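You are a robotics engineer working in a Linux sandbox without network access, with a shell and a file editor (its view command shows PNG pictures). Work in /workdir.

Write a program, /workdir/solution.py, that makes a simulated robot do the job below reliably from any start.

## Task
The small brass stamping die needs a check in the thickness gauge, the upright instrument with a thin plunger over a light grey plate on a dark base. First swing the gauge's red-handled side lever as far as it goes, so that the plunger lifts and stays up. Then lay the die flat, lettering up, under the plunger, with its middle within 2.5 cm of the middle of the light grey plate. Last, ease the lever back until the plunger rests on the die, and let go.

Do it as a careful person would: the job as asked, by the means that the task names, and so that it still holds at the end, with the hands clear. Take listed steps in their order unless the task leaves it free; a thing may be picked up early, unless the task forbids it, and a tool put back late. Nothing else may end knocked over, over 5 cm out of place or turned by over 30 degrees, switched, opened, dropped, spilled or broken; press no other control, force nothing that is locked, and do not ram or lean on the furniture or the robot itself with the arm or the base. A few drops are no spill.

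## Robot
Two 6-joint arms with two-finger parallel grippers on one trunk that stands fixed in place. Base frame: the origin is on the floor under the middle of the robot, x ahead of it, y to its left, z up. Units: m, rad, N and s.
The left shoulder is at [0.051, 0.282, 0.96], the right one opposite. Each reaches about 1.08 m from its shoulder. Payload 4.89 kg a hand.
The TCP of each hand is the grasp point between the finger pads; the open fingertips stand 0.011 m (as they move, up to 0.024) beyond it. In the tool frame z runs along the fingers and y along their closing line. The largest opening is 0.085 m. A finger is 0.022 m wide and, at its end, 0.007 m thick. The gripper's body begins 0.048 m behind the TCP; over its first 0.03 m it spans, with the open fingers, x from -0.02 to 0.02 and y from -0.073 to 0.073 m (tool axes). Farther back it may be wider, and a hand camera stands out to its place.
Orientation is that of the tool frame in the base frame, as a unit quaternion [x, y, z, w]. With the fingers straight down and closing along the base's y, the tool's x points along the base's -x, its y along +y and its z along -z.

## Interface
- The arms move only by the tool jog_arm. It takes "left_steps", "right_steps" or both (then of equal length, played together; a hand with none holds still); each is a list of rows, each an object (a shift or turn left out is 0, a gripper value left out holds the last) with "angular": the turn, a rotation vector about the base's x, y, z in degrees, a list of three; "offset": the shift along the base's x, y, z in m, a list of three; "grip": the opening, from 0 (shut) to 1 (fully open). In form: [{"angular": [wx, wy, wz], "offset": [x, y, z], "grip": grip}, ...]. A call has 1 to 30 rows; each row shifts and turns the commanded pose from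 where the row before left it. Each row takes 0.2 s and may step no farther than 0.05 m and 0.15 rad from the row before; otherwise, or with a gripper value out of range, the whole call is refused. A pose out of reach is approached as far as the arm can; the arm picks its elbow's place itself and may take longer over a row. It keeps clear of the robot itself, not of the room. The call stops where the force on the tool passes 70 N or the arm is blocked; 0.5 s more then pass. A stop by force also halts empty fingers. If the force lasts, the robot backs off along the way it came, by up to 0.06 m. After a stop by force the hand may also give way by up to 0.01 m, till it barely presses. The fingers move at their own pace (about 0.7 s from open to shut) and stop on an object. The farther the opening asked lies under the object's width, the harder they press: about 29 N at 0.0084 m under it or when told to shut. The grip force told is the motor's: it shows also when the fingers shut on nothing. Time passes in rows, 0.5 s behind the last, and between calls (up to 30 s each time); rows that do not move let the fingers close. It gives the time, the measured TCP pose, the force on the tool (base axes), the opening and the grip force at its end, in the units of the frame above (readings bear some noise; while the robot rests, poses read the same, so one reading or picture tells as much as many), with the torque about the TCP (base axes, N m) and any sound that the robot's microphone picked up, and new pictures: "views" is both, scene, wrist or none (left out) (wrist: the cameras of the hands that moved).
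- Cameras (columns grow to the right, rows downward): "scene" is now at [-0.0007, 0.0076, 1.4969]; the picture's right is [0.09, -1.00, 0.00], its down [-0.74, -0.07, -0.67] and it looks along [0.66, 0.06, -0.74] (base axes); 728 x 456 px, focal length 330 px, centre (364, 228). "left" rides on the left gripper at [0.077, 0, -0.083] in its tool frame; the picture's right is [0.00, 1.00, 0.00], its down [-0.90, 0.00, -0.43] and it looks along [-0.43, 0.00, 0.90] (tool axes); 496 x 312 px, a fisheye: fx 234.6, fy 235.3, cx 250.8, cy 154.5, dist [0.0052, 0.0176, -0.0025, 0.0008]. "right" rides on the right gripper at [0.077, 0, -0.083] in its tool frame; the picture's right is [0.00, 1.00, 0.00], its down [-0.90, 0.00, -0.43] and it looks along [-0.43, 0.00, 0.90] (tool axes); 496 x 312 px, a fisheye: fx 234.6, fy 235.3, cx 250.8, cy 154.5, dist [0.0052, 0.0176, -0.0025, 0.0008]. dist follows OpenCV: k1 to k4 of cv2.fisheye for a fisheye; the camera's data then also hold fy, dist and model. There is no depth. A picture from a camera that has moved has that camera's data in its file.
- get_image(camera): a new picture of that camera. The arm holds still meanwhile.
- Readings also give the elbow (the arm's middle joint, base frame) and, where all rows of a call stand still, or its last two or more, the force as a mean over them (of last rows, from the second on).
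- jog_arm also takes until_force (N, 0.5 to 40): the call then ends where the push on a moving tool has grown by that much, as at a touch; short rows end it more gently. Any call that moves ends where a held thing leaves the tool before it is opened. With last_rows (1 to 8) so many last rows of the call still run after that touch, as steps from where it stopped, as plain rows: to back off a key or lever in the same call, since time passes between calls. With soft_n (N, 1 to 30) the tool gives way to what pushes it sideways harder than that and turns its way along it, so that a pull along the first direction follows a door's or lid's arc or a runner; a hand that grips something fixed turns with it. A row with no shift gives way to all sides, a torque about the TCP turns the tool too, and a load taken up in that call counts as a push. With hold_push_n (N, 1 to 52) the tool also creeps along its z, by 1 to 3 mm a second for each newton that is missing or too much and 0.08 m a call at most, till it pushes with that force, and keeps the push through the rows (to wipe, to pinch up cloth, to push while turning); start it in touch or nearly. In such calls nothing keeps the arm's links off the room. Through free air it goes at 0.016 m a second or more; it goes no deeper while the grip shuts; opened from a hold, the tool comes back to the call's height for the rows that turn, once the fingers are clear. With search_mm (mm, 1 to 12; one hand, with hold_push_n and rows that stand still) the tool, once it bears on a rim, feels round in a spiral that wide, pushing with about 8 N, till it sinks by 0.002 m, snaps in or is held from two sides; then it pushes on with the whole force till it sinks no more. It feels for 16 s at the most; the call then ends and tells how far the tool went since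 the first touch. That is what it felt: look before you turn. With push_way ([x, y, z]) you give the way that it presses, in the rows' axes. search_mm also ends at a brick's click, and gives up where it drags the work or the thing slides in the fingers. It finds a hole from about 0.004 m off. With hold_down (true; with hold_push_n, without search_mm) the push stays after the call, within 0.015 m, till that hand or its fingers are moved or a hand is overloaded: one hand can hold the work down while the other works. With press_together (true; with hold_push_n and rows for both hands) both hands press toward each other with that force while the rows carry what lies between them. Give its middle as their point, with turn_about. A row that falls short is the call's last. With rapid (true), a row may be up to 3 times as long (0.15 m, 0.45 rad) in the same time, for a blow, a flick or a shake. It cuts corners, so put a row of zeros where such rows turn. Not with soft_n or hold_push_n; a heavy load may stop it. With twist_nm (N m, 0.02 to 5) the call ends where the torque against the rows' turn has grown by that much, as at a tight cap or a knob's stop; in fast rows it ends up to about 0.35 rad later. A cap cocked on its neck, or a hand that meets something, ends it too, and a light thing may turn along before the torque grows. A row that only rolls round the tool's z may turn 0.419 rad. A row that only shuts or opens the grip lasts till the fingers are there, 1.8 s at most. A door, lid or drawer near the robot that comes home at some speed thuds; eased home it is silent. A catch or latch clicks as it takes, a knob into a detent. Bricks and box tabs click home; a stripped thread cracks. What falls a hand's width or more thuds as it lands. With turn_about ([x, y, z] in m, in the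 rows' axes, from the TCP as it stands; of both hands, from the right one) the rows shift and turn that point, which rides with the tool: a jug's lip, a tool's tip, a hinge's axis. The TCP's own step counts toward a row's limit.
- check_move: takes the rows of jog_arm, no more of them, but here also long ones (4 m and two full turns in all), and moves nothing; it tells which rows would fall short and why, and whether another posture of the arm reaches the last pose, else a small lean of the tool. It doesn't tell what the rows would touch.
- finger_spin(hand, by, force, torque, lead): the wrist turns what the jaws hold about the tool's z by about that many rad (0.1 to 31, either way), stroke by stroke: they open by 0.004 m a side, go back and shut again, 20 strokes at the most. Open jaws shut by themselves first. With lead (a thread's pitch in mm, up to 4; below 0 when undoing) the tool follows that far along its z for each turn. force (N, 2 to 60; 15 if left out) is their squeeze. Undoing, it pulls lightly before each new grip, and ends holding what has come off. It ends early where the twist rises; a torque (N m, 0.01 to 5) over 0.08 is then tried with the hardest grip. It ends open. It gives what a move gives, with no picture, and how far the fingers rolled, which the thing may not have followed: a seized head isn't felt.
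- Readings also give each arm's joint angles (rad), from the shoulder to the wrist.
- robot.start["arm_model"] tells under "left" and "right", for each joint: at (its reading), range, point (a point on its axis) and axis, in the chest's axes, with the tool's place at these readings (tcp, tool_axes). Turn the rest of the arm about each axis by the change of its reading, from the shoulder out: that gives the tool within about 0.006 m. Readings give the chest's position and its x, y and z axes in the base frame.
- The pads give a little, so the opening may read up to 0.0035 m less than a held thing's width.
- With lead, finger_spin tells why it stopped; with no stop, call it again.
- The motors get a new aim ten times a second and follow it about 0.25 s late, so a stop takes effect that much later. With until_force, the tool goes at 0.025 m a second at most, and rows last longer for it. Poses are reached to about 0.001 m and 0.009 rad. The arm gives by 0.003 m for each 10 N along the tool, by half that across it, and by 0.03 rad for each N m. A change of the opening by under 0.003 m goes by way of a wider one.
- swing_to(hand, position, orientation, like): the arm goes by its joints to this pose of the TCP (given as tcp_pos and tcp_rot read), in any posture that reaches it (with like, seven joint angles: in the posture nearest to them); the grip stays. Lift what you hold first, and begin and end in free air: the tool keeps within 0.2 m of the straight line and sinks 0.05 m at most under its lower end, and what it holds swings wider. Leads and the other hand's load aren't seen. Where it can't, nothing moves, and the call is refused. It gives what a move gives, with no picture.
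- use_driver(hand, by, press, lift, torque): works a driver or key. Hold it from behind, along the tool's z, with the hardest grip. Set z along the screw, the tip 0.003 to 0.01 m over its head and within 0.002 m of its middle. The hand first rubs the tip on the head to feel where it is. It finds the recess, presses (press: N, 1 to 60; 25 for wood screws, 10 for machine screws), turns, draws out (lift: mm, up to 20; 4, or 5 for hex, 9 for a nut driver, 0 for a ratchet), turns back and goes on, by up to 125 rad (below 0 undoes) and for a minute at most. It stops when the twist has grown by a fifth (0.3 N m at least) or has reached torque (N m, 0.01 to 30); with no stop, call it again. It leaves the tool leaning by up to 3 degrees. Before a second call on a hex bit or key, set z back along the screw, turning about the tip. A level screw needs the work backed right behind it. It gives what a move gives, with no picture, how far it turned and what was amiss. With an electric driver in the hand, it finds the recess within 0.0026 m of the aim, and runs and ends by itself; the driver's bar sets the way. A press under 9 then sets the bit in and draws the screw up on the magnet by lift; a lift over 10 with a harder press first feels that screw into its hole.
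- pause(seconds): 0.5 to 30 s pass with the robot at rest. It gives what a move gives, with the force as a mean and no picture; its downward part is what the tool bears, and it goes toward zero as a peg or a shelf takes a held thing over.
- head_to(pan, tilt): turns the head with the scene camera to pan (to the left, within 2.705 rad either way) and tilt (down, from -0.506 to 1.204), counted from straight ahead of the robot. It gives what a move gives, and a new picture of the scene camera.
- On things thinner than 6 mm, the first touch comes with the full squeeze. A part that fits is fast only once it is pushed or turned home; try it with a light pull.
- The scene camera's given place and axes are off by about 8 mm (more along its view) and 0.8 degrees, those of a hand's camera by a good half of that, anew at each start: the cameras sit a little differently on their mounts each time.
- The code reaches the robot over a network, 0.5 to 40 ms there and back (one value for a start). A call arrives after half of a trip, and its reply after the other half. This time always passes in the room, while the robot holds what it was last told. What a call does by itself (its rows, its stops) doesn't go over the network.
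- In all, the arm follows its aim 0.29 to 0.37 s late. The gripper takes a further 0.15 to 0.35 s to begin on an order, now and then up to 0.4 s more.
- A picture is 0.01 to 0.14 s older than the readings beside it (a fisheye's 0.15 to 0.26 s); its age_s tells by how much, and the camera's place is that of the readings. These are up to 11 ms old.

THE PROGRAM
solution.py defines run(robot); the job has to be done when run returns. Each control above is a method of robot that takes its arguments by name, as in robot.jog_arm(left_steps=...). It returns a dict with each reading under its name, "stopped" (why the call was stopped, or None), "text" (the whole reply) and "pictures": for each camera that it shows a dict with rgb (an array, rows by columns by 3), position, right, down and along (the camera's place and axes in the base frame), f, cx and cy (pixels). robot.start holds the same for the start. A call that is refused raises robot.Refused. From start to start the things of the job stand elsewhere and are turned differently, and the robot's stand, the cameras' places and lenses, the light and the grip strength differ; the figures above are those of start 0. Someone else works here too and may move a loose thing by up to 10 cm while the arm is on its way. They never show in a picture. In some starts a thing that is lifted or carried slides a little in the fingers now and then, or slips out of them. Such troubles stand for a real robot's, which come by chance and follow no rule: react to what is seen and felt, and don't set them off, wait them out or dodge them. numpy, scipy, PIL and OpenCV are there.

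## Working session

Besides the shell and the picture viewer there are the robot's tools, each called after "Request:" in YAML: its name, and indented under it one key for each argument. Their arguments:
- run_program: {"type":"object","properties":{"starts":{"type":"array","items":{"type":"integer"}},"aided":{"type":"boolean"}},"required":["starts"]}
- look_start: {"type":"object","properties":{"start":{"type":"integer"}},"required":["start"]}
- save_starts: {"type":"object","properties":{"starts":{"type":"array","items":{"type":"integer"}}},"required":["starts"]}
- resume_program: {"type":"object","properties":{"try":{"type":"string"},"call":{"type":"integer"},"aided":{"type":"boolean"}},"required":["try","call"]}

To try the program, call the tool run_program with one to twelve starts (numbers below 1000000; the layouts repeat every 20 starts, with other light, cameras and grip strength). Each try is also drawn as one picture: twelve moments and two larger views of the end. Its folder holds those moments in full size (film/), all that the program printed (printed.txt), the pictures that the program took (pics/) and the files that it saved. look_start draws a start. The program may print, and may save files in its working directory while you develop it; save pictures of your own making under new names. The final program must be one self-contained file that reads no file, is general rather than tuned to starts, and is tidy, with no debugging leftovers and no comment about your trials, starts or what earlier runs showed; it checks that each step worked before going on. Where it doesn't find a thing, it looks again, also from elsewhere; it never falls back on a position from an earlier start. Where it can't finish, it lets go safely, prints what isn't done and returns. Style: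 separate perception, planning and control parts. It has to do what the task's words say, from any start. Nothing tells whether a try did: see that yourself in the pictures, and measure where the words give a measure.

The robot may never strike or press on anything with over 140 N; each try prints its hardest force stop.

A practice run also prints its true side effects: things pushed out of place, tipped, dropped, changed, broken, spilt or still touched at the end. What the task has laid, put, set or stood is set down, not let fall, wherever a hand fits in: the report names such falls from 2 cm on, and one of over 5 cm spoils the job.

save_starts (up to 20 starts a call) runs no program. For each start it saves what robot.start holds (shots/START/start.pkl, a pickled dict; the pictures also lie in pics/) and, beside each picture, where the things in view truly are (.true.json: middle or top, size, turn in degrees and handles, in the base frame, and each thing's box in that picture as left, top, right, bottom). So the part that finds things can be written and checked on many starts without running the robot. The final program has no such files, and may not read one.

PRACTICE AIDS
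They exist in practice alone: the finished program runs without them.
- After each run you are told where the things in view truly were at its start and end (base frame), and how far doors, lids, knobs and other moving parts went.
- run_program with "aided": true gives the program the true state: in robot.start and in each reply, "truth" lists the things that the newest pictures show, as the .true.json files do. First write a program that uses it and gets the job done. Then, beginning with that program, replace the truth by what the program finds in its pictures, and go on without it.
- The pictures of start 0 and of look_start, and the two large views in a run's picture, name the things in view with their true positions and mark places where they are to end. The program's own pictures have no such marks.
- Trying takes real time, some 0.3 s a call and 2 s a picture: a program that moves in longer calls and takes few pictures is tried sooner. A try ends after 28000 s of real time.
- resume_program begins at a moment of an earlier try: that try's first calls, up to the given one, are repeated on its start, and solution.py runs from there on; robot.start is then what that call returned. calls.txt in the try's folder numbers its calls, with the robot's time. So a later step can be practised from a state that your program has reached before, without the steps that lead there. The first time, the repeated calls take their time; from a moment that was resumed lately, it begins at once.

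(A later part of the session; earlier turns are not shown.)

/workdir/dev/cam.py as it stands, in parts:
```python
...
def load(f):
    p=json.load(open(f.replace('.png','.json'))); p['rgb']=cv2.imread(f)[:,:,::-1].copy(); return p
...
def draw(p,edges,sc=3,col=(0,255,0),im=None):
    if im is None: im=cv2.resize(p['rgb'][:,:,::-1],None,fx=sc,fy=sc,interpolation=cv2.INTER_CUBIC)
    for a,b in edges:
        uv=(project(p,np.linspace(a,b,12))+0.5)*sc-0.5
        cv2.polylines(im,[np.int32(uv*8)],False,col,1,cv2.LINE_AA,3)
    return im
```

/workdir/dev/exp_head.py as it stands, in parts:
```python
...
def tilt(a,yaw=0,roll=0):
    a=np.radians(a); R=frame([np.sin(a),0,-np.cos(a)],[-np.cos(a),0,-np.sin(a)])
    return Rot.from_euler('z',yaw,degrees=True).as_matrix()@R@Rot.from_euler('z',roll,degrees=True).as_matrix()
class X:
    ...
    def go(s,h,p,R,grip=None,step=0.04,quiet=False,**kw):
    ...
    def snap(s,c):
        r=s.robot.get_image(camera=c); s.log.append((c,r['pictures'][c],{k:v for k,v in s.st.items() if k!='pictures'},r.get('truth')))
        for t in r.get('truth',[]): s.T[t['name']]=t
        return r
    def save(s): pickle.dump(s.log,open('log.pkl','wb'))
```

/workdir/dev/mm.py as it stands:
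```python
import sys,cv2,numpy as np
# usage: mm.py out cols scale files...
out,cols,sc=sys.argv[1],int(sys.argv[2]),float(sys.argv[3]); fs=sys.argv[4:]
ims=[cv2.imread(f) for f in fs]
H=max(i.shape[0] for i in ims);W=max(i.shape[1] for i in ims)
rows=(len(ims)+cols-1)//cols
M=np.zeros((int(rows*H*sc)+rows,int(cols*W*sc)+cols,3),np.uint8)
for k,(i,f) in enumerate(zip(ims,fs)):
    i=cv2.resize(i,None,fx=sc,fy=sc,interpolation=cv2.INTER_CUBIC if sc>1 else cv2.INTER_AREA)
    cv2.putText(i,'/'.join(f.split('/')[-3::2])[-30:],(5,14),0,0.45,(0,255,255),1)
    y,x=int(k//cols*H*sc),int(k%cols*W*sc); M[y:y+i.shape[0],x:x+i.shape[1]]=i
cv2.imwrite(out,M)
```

```bash
cd /workdir; cut -c1-190 runs/003_start1/printed.txt | head -90 | sed -e 's/None \[[^]]*\]//' ; ls runs/003_start1/pics/*.png | xargs -n1 basename | tr '\n' ' '
```

```text
right [ 0.38 -0.35  1.25] [0.377, -0.3496, 1.25]  F [0.3, -0.1, 0.5] 0.0851 2.6
left [0.485 0.18  1.138] [0.4843, 0.181, 1.1375]  F [-0.4, -1.1, -0.4] 0.0849 5.0
left [0.505 0.18  1.038] [0.5037, 0.1768, 1.037]  F [0.2, 0.2, 0.1] 0.0849 6.8
left [0.525 0.08  1.038] [0.5282, 0.0808, 1.0391]  F [-0.6, 0.7, 0.0] 0.0849 9.0
left [0.525 0.3   1.038] [0.5258, 0.2998, 1.0376]  F [0.1, 0.3, 0.2] 0.0849 12.2
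left [0.505 0.18  1.038] [0.5036, 0.1815, 1.0393]  F [-0.1, 0.3, -0.1] 0.0849 15.2
left [0.505 0.18  0.988] [0.5054, 0.1795, 0.9881]  F [-0.5, 0.6, 1.0] 0.0849 18.4
left [0.505 0.18  1.038] [0.506, 0.1816, 1.0376]  F [-0.9, -0.4, 1.0] 0.0849 21.6
[[-1.11022302e-16  5.00000000e-01  8.66025404e-01]
 [ 1.00000000e+00  2.22044605e-16  0.00000000e+00]
 [-1.92296269e-16  8.66025404e-01 -5.00000000e-01]]
left [0.596 0.077 1.04 ] [0.5938, 0.075, 1.0377]  F [0.1, 0.1, -0.1] 0.051 23.6
left [0.665 0.077 1.   ] [0.6661, 0.0784, 1.0018]  F [0.6, -0.2, -0.9] 0.051 26.6
left [0.665 0.077 1.   ] [0.6653, 0.0771, 1.0]  F [-0.5, -0.6, 0.8] 0.0199 28.1
t: 28.1
left_tcp_pos: [0.6653, 0.0771, 1.0]
left_tcp_rot: [0.611, 0.611, 0.356, 0.356]
left_wrist_force: [-0.5, -0.6, 0.8]
left_mean force: [-0.17, -0.01, -0.12]
left_wrist_torque: [-0.01, 0.0, 0.06]
left_finger_gap: 0.0199
left_finger_force: 24.5
left_joint angles: [0.456, 0.489, 0.0, 1.953, 3.449, 1.963, -1.333]
left_elbow: [0.2348, 0.3265, 1.3375]
right_tcp_pos: [0.3774, -0.3496, 1.2497]
right_tcp_rot: [0.0, 1.0, 0.0, 0.0]
right_wrist_force: [-1.3, -0.1, 0.0]
right_mean force: [0.16, 0.19, -0.04]
right_wrist_torque: [0.0, 0.0, 0.03]
right_finger_gap: 0.0851
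right_finger_force: 0.0
right_joint angles: [-0.206, -0.408, 0.0, 1.609, 1.201, 1.571, -0.206]
right_elbow: [-0.1064, -0.3762, 1.3512]
left joints allow a turn about the tool's z of: [1.571, -4.363]
chest position: [0.0002, -0.0, 0.9599]
chest axes: [[1.0, 0.0, 0.0], [0.0, 1.0, 0.0], [0.0, 0.0, 1.0]]
head pan, tilt: [0.094, 0.764]
left [0.665 0.077 1.   ] [0.6654, 0.0771, 1.0001]  F [-0.5, -0.2, 0.0] 0.0255 29.4
right [ 0.655 -0.15   1.038] [0.6582, -0.1513, 1.0376]  F [-0.3, 0.1, 0.1] 0.0851 33.2
left [0.665 0.077 1.   ] [0.6644, 0.0767, 0.9998]  F [0.4, 0.8, 0.3] 0.0255 34.6
0 -0.0 []
left [0.665 0.077 1.01 ] [0.6659, 0.0762, 1.0097]  F [-0.7, -0.3, -0.4] 0.0258 36.2
5 3.4 []
left [0.667 0.077 1.019] [0.6677, 0.0775, 1.0193]  F [-0.4, -0.6, -0.4] 0.0258 37.8
10 8.4 []
left [0.669 0.077 1.028] [0.6687, 0.0772, 1.0294]  F [0.4, 0.9, -1.2] 0.0256 39.4
15 13.5 []
left [0.672 0.077 1.038] [0.6699, 0.0773, 1.0377]  F [-0.1, -0.3, -0.2] 0.0256 41.0
20 17.8 []
left [0.675 0.077 1.046] [0.6758, 0.0767, 1.0462]  F [-0.6, -0.9, -0.5] 0.0256 42.8
25 23.2 []
left [0.68  0.077 1.055] [0.6798, 0.0769, 1.0542]  F [-0.7, 0.5, 0.1] 0.0256 44.4
30 28.0 []
left [0.685 0.077 1.063] [0.6849, 0.0761, 1.0625]  F [0.2, 0.1, -0.2] 0.0256 46.2
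35 33.1 []
left [0.691 0.077 1.071] [0.6901, 0.0776, 1.072]  F [-1.2, 1.1, -1.4] 0.0256 48.0
40 38.6 []
left [0.697 0.077 1.078] [0.6964, 0.0761, 1.0772]  F [0.1, 0.0, -0.5] 0.0256 49.6
45 42.6 []
left [0.704 0.077 1.084] [0.7047, 0.0776, 1.0848]  F [-0.2, -0.8, -0.9] 0.0256 51.4
50 48.6 []
left [0.712 0.077 1.09 ] [0.7121, 0.0775, 1.0911]  F [0.2, 0.1, 1.7] 0.0256 53.0
55 57.4 []
left [0.72  0.077 1.095] [0.7197, 0.0771, 1.094]  F [0.7, 0.1, -0.6] 0.0256 54.6
60 59.2 []
left [0.729 0.077 1.1  ] [0.7254, 0.0769, 1.0977]  F [-11.2, 2.8, -5.9] 0.028 56.5
65 60.0 []
left [0.73  0.077 1.1  ] [0.7275, 0.0767, 1.0978]  F [-20.1, 0.6, -10.5] 0.0301 58.1
66 60.0 []
left [0.72  0.077 1.095] [0.7261, 0.0764, 1.1005]  F [0.8, -0.1, -0.6] 0.0511 59.5
59.2
left [0.72  0.077 1.095] [0.7194, 0.0779, 1.0957]  F [-0.2, -0.2, 0.8] 0.025 60.9
left [0.72  0.077 1.095] [0.7206, 0.077, 1.0946]  F [0.6, -0.4, -0.6] 0.025 62.3
60 59.2 []
left [0.712 0.077 1.09 ] [0.7115, 0.0761, 1.0907]  F [0.5, -0.1, 1.3] 0.0254 63.9
55 57.0 []
left [0.704 0.077 1.084] [0.7048, 0.0778, 1.0846]  F [0.3, -0.2, 0.3] 0.0251 65.5
50 51.9 []
left [0.697 0.077 1.078] [0.6972, 0.0766, 1.0765]  F [0.5, -0.4, -1.3] 0.0251 67.3
45 42.8 []
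left [0.691 0.077 1.071] [0.6908, 0.077, 1.0704]  F [-1.0, 0.2, -1.1] 0.0251 68.9
40 38.2 []
left [0.685 0.077 1.063] [0.6854, 0.0774, 1.0626]  F [0.6, -0.2, -1.5] 0.0251 70.5
35 33.4 []
left [0.68  0.077 1.055] [0.6811, 0.0773, 1.0553]  F [-0.3, -0.2, -1.0] 0.0251 72.1
30 28.9 []
left [0.68  0.077 1.055] [0.6791, 0.076, 1.0552]  F [-0.6, -0.4, -0.7] 0.0596 73.5
19.3
left [0.61  0.077 1.095] [0.6091, 0.0773, 1.098]  F [0.1, 0.1, 0.3] 0.0592 77.6
{'thickness gauge lifting lever': {'name': 'thickness gauge lifting lever', 'centre': [0.7, 0.099, 1.0], 'handles': [[0.665, 0.08, 1.0]], 'moves': 'turns', 'axis': [0.0, 1.0, 0.0], 'pivot': 
000_left.png 000_right.png 000_scene.png 004_left.png 006_left.png 008_left.png 011_left.png 013_left.png 016_left.png 020_left.png 022_left.png 024_left.png 030_left.png 032_left.png 034_left.png 036_left.png 039_left.png 041_left.png 043_left.png 046_left.png 048_left.png 050_left.png 053_left.png 055_left.png 057_left.png 060_left.png 062_left.png 063_right.png 065_left.png 069_left.png 071_left.png 073_left.png 076_left.png 078_left.png 080_left.png 082_left.png 086_left.png 088_left.png 089_right.png 
```

View /workdir/runs/003_start1/film.png

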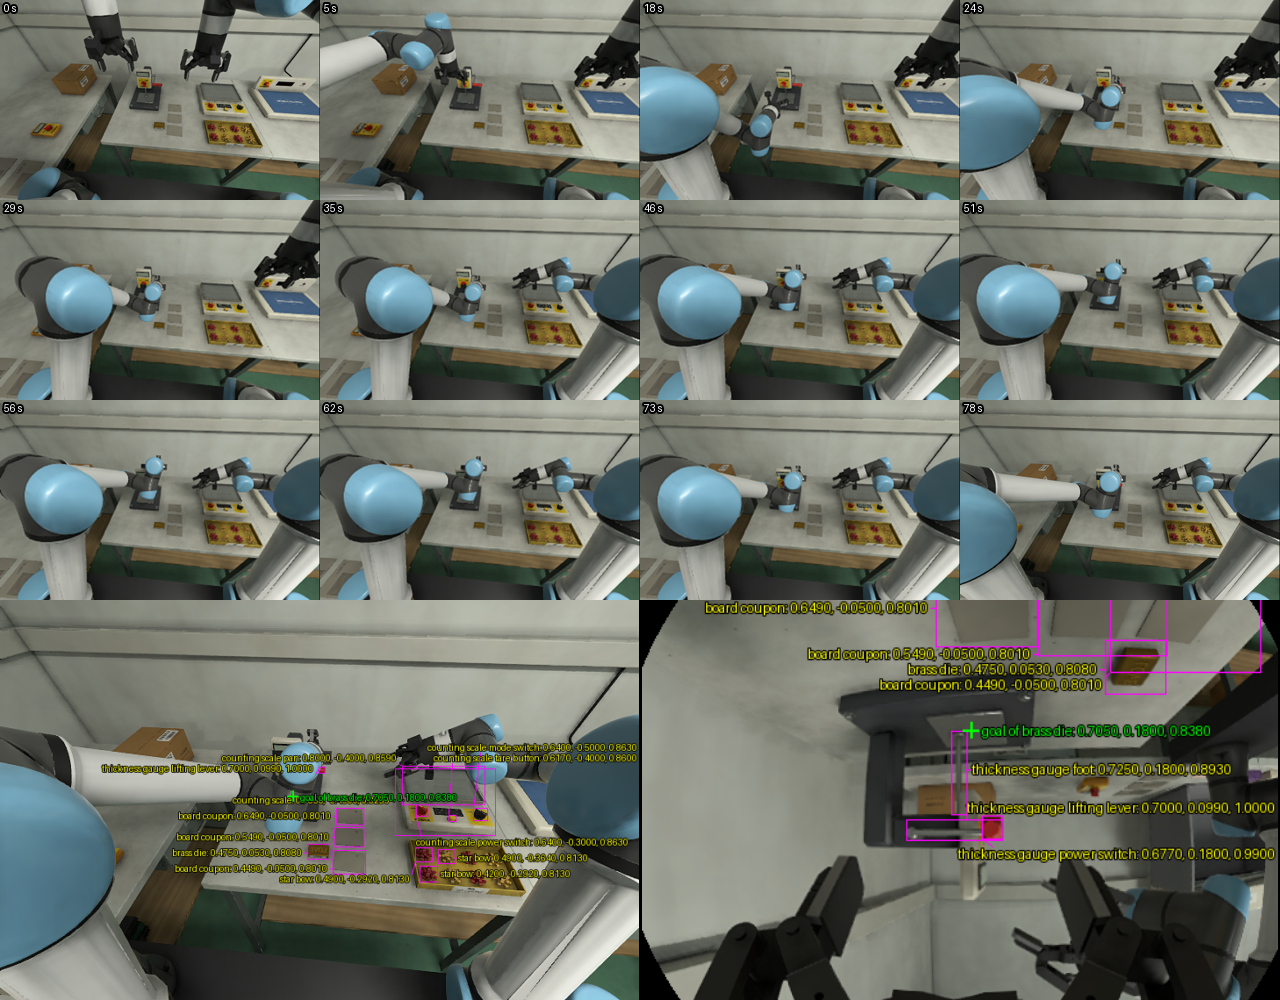

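```bash
cd /workdir; python3 dev/mm.py dev/a.png 3 1.15 $(for i in 004 006 008 011 013 016 020 022 062; do echo runs/003_start1/pics/${i}_left.png; done) runs/003_start1/pics/063_right.png
cat > dev/ov2.py <<'E'
import sys; sys.path.insert(0,'dev')
from cam import *
import pickle
from scipy.spatial.transform import Rotation as Rot
log=pickle.load(open('runs/002_start1/log.pkl','rb'))
ims=[]
for k in (5,6,7,9):
    c,p,st=log[k]; P=np.array(st['left_tcp_pos']);R=Rot.from_quat(st['left_tcp_rot']).as_matrix()
    E=[]
    if k<9:
        for x in np.arange(-.08,.121,.02): E.append((P+R@[x,0,.02],P+R@[x,0,-.2]))
        for z in np.arange(-.2,.021,.02): E.append((P+R@[-.08,0,z],P+R@[.12,0,z]))
        E2=[(P+R@[0,0,.02],P+R@[0,0,-.2]),(P+R@[-.08,0,0],P+R@[.12,0,0])]
    else:
        for x in np.arange(-.08,.081,.02): E.append((P+R@[0,x,.02],P+R@[0,x,-.2]))
        for z in np.arange(-.2,.021,.02): E.append((P+R@[0,-.08,z],P+R@[0,.08,z]))
        E2=[(P+R@[0,0,.02],P+R@[0,0,-.2]),(P+R@[0,-.08,0],P+R@[0,.08,0])]
    p['rgb']=(255*(p['rgb']/255.)**0.6).astype(np.uint8)
    im=draw(p,E,5); im=draw(p,E2,5,(0,0,255),im); ims.append(im[160*5:,175*5:335*5])
cv2.imwrite('dev/b.png',np.vstack([np.hstack(ims[:2]),np.hstack(ims[2:])]))
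E
python3 dev/ov2.py
```

```text
(no output)
```

View /workdir/dev/a.png

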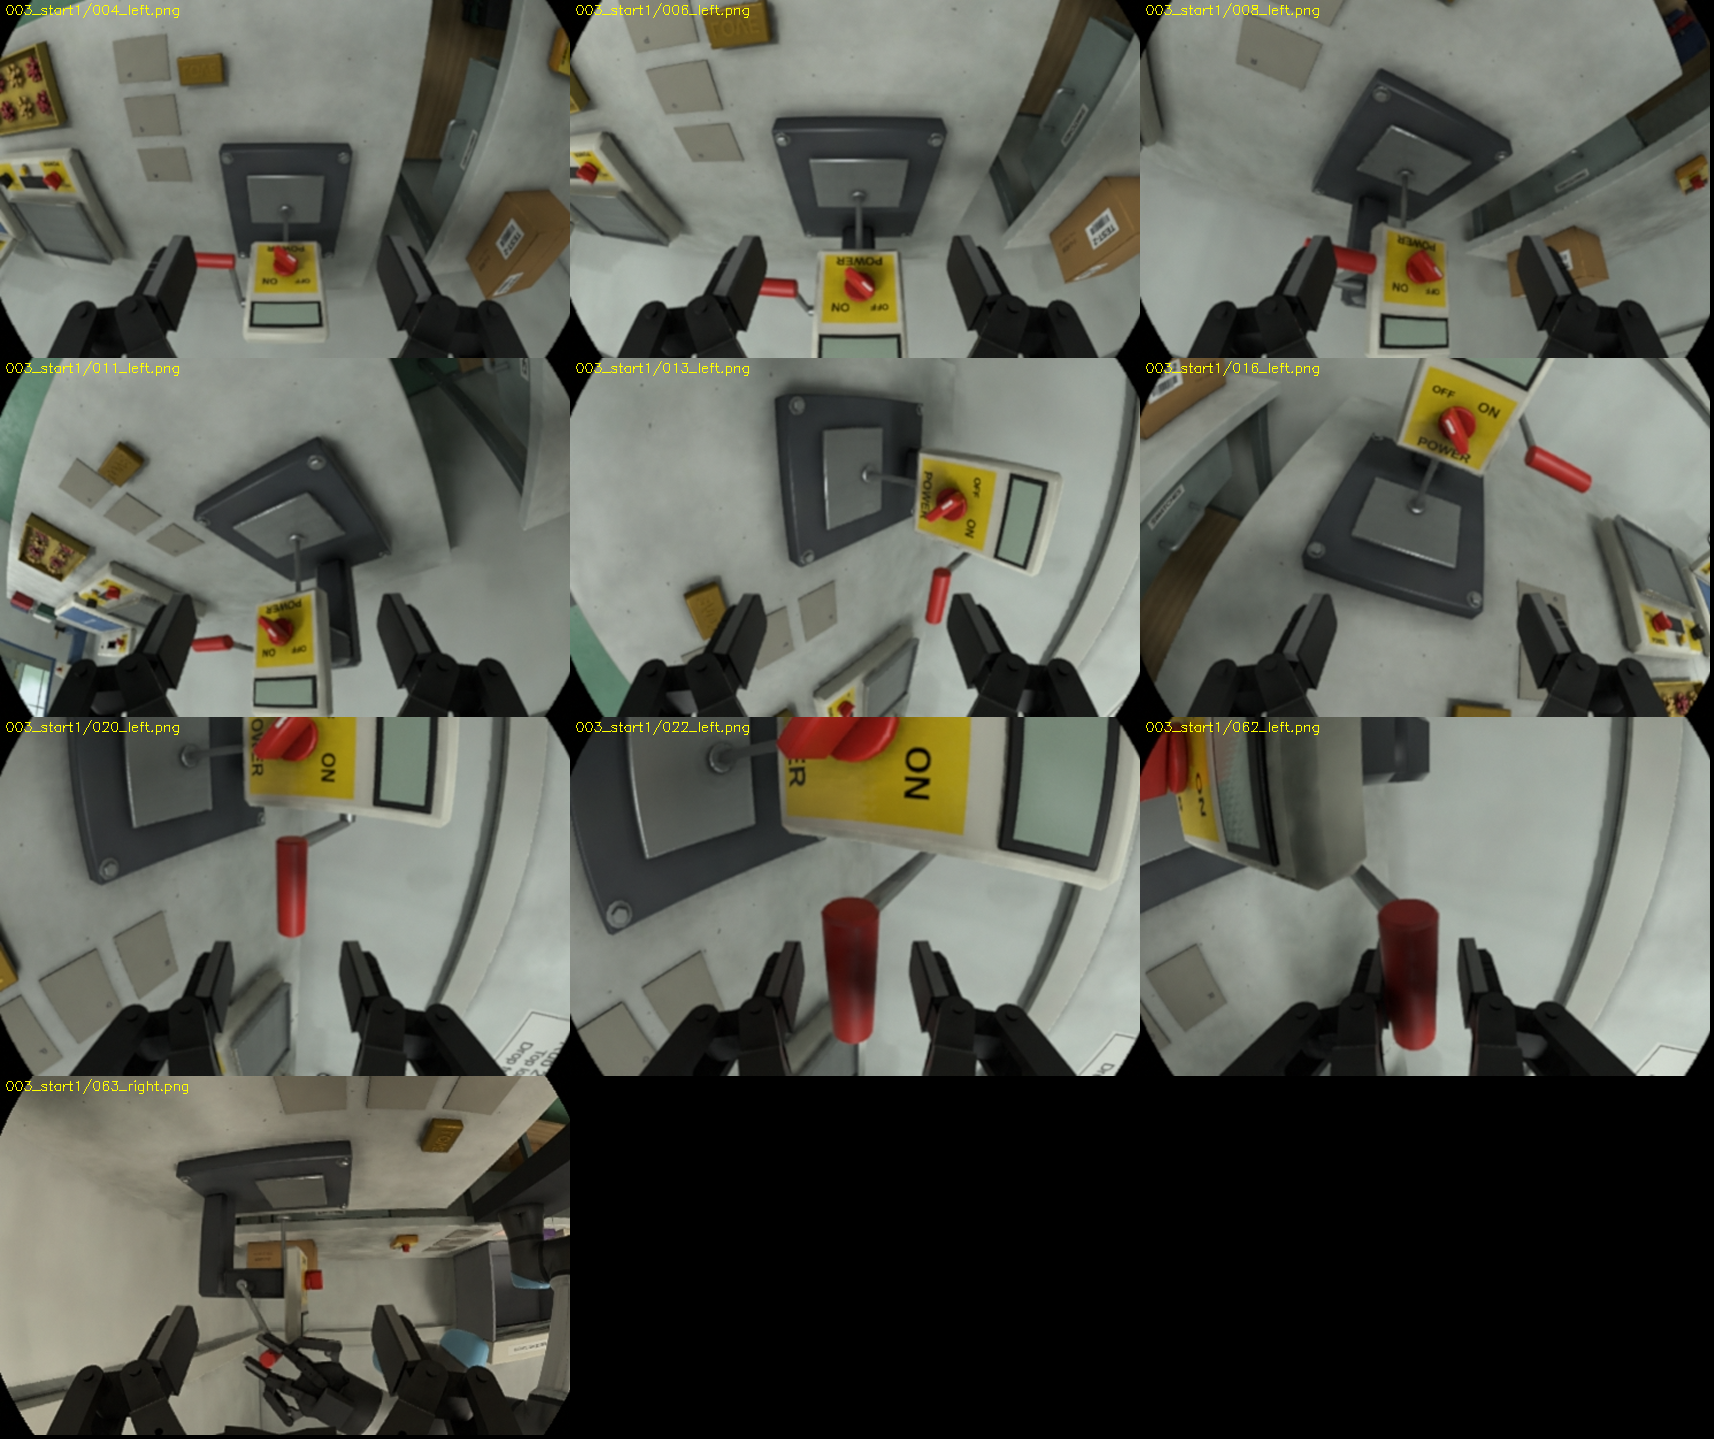

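View /workdir/dev/b.png

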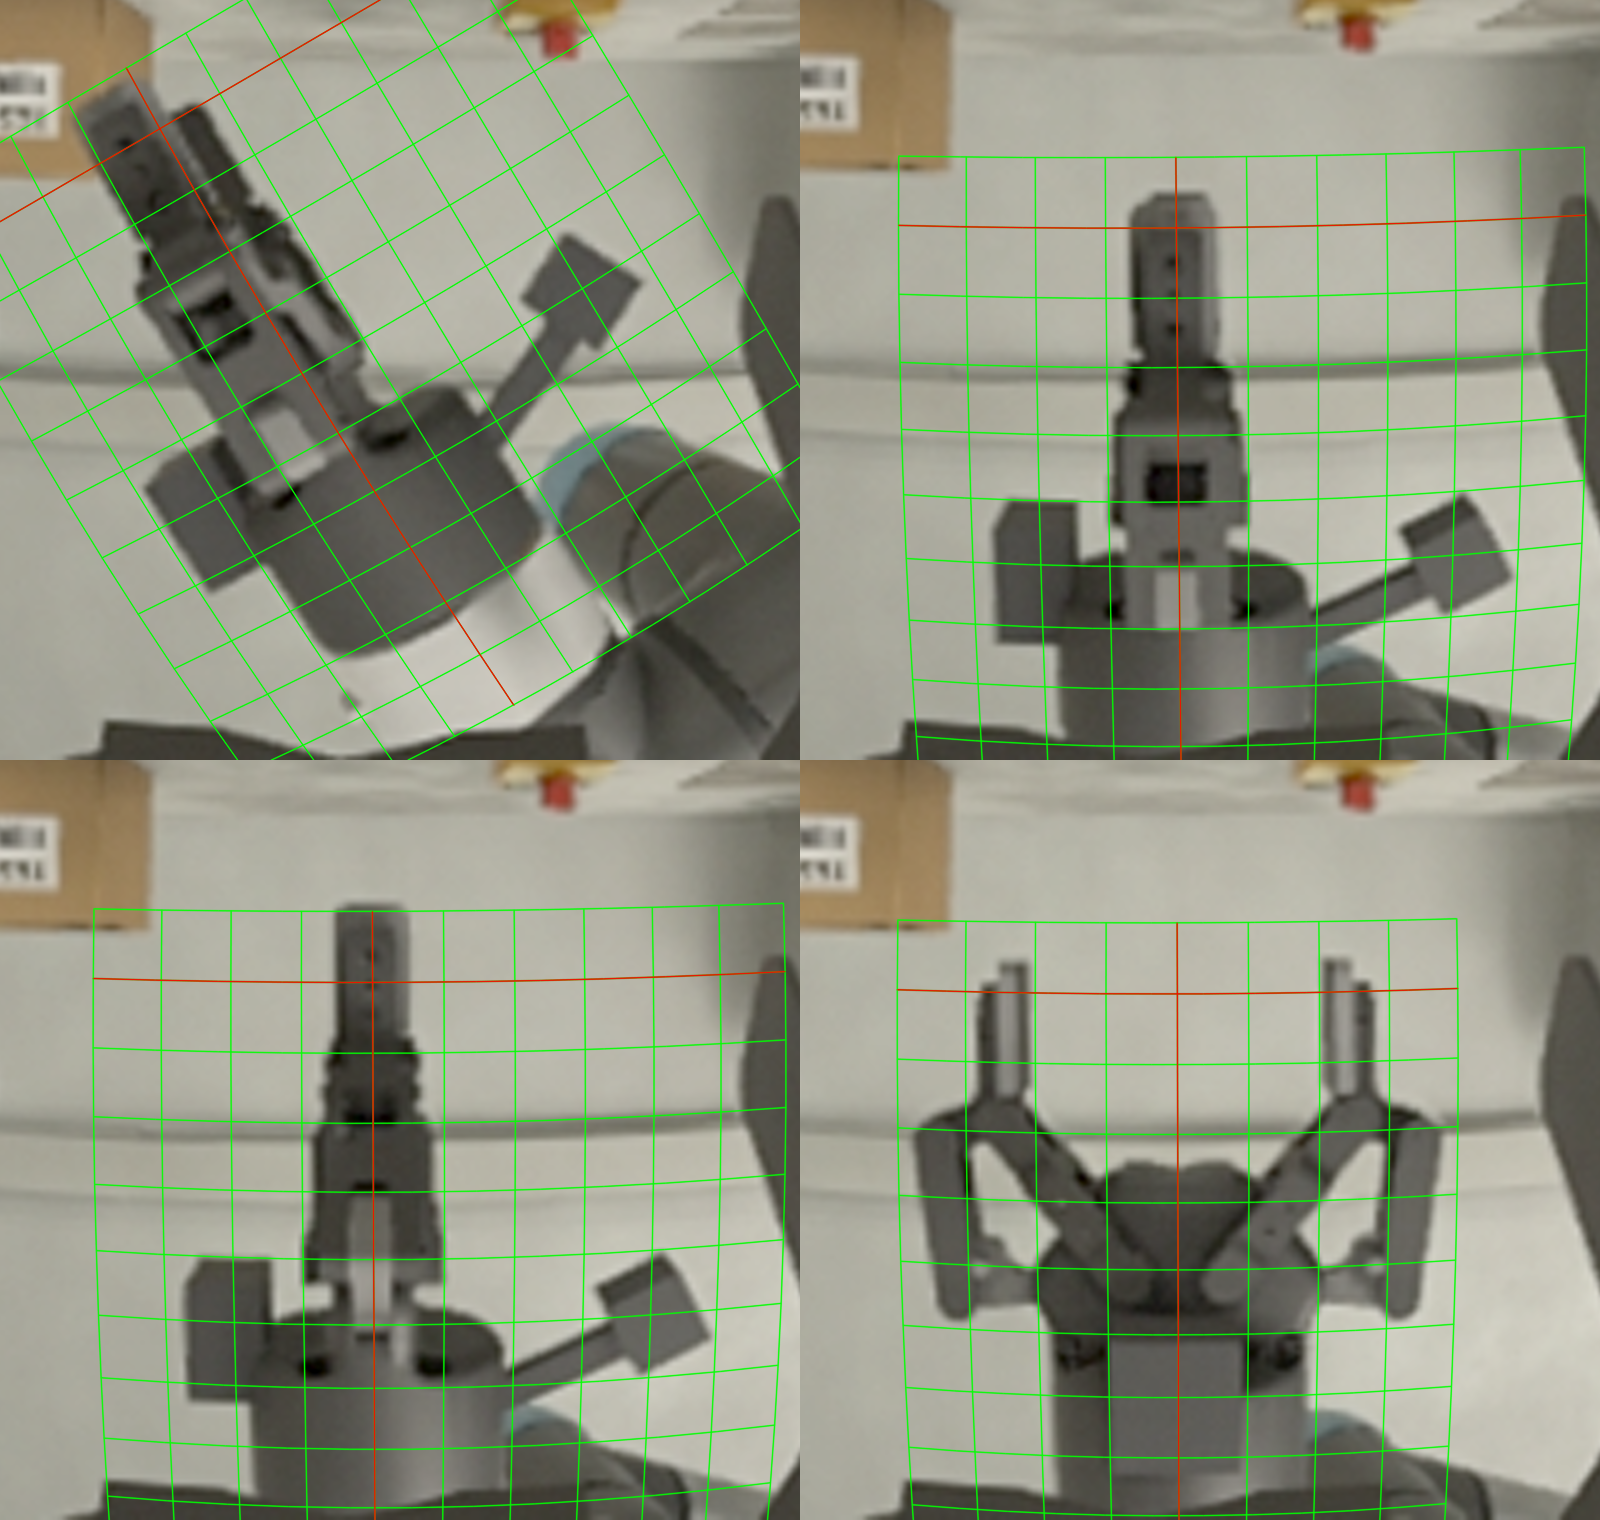

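```bash
cd /workdir; cat dev/exp_head.py > solution.py; cat >> solution.py <<'E'
def run(robot):
    x=X(robot); go=x.go; snap=x.snap
    A=np.array(x.T['thickness gauge anvil']['top'])
    go('right',[0.33,-0.45,1.25],tilt(0),quiet=True)
    for d,R in [([-.2,-.03,.28],tilt(15)),([-.2,0,.2],tilt(45,0,90)),([-.2,-.03,.23],tilt(20)),([-.2,-0.02,.2],tilt(45,0,-90))]:
        go('left',A+d,R); snap('left')
    P=A+[0.07,-0.103,0.162]
    def H(a): a=np.radians(a); return P+0.11*np.array([-np.cos(a),0,np.sin(a)])
    R=tilt(60,0,-90)
    go('left',H(0)-0.08*R[:,2],R,0.6); snap('left')
    go('left',A+[-.2,0,.25],tilt(10),1)
    D=np.array(x.T['brass die']['centre'])
    go('left',D+[-0.03,0,0.2],tilt(0)); snap('left')
    D=np.array(x.T['brass die']['centre'])
    for yaw in (-90,90):
        R=tilt(50,yaw); p=D+[0,0,0.08]-0.04*R[:,2]
        p0=np.array(x.st['left_tcp_pos']);R0=Rot.from_quat(x.st['left_tcp_rot'])
        w=(Rot.from_matrix(R)*R0.inv()).as_rotvec()
        r=robot.check_move(left_steps=[dict(offset=list(p-p0),angular=list(np.degrees(w))),dict(offset=[0,0,-0.08])]); print({k:v for k,v in r.items() if k!='truth'})
    x.save()
E
```

```text
(no output)
```

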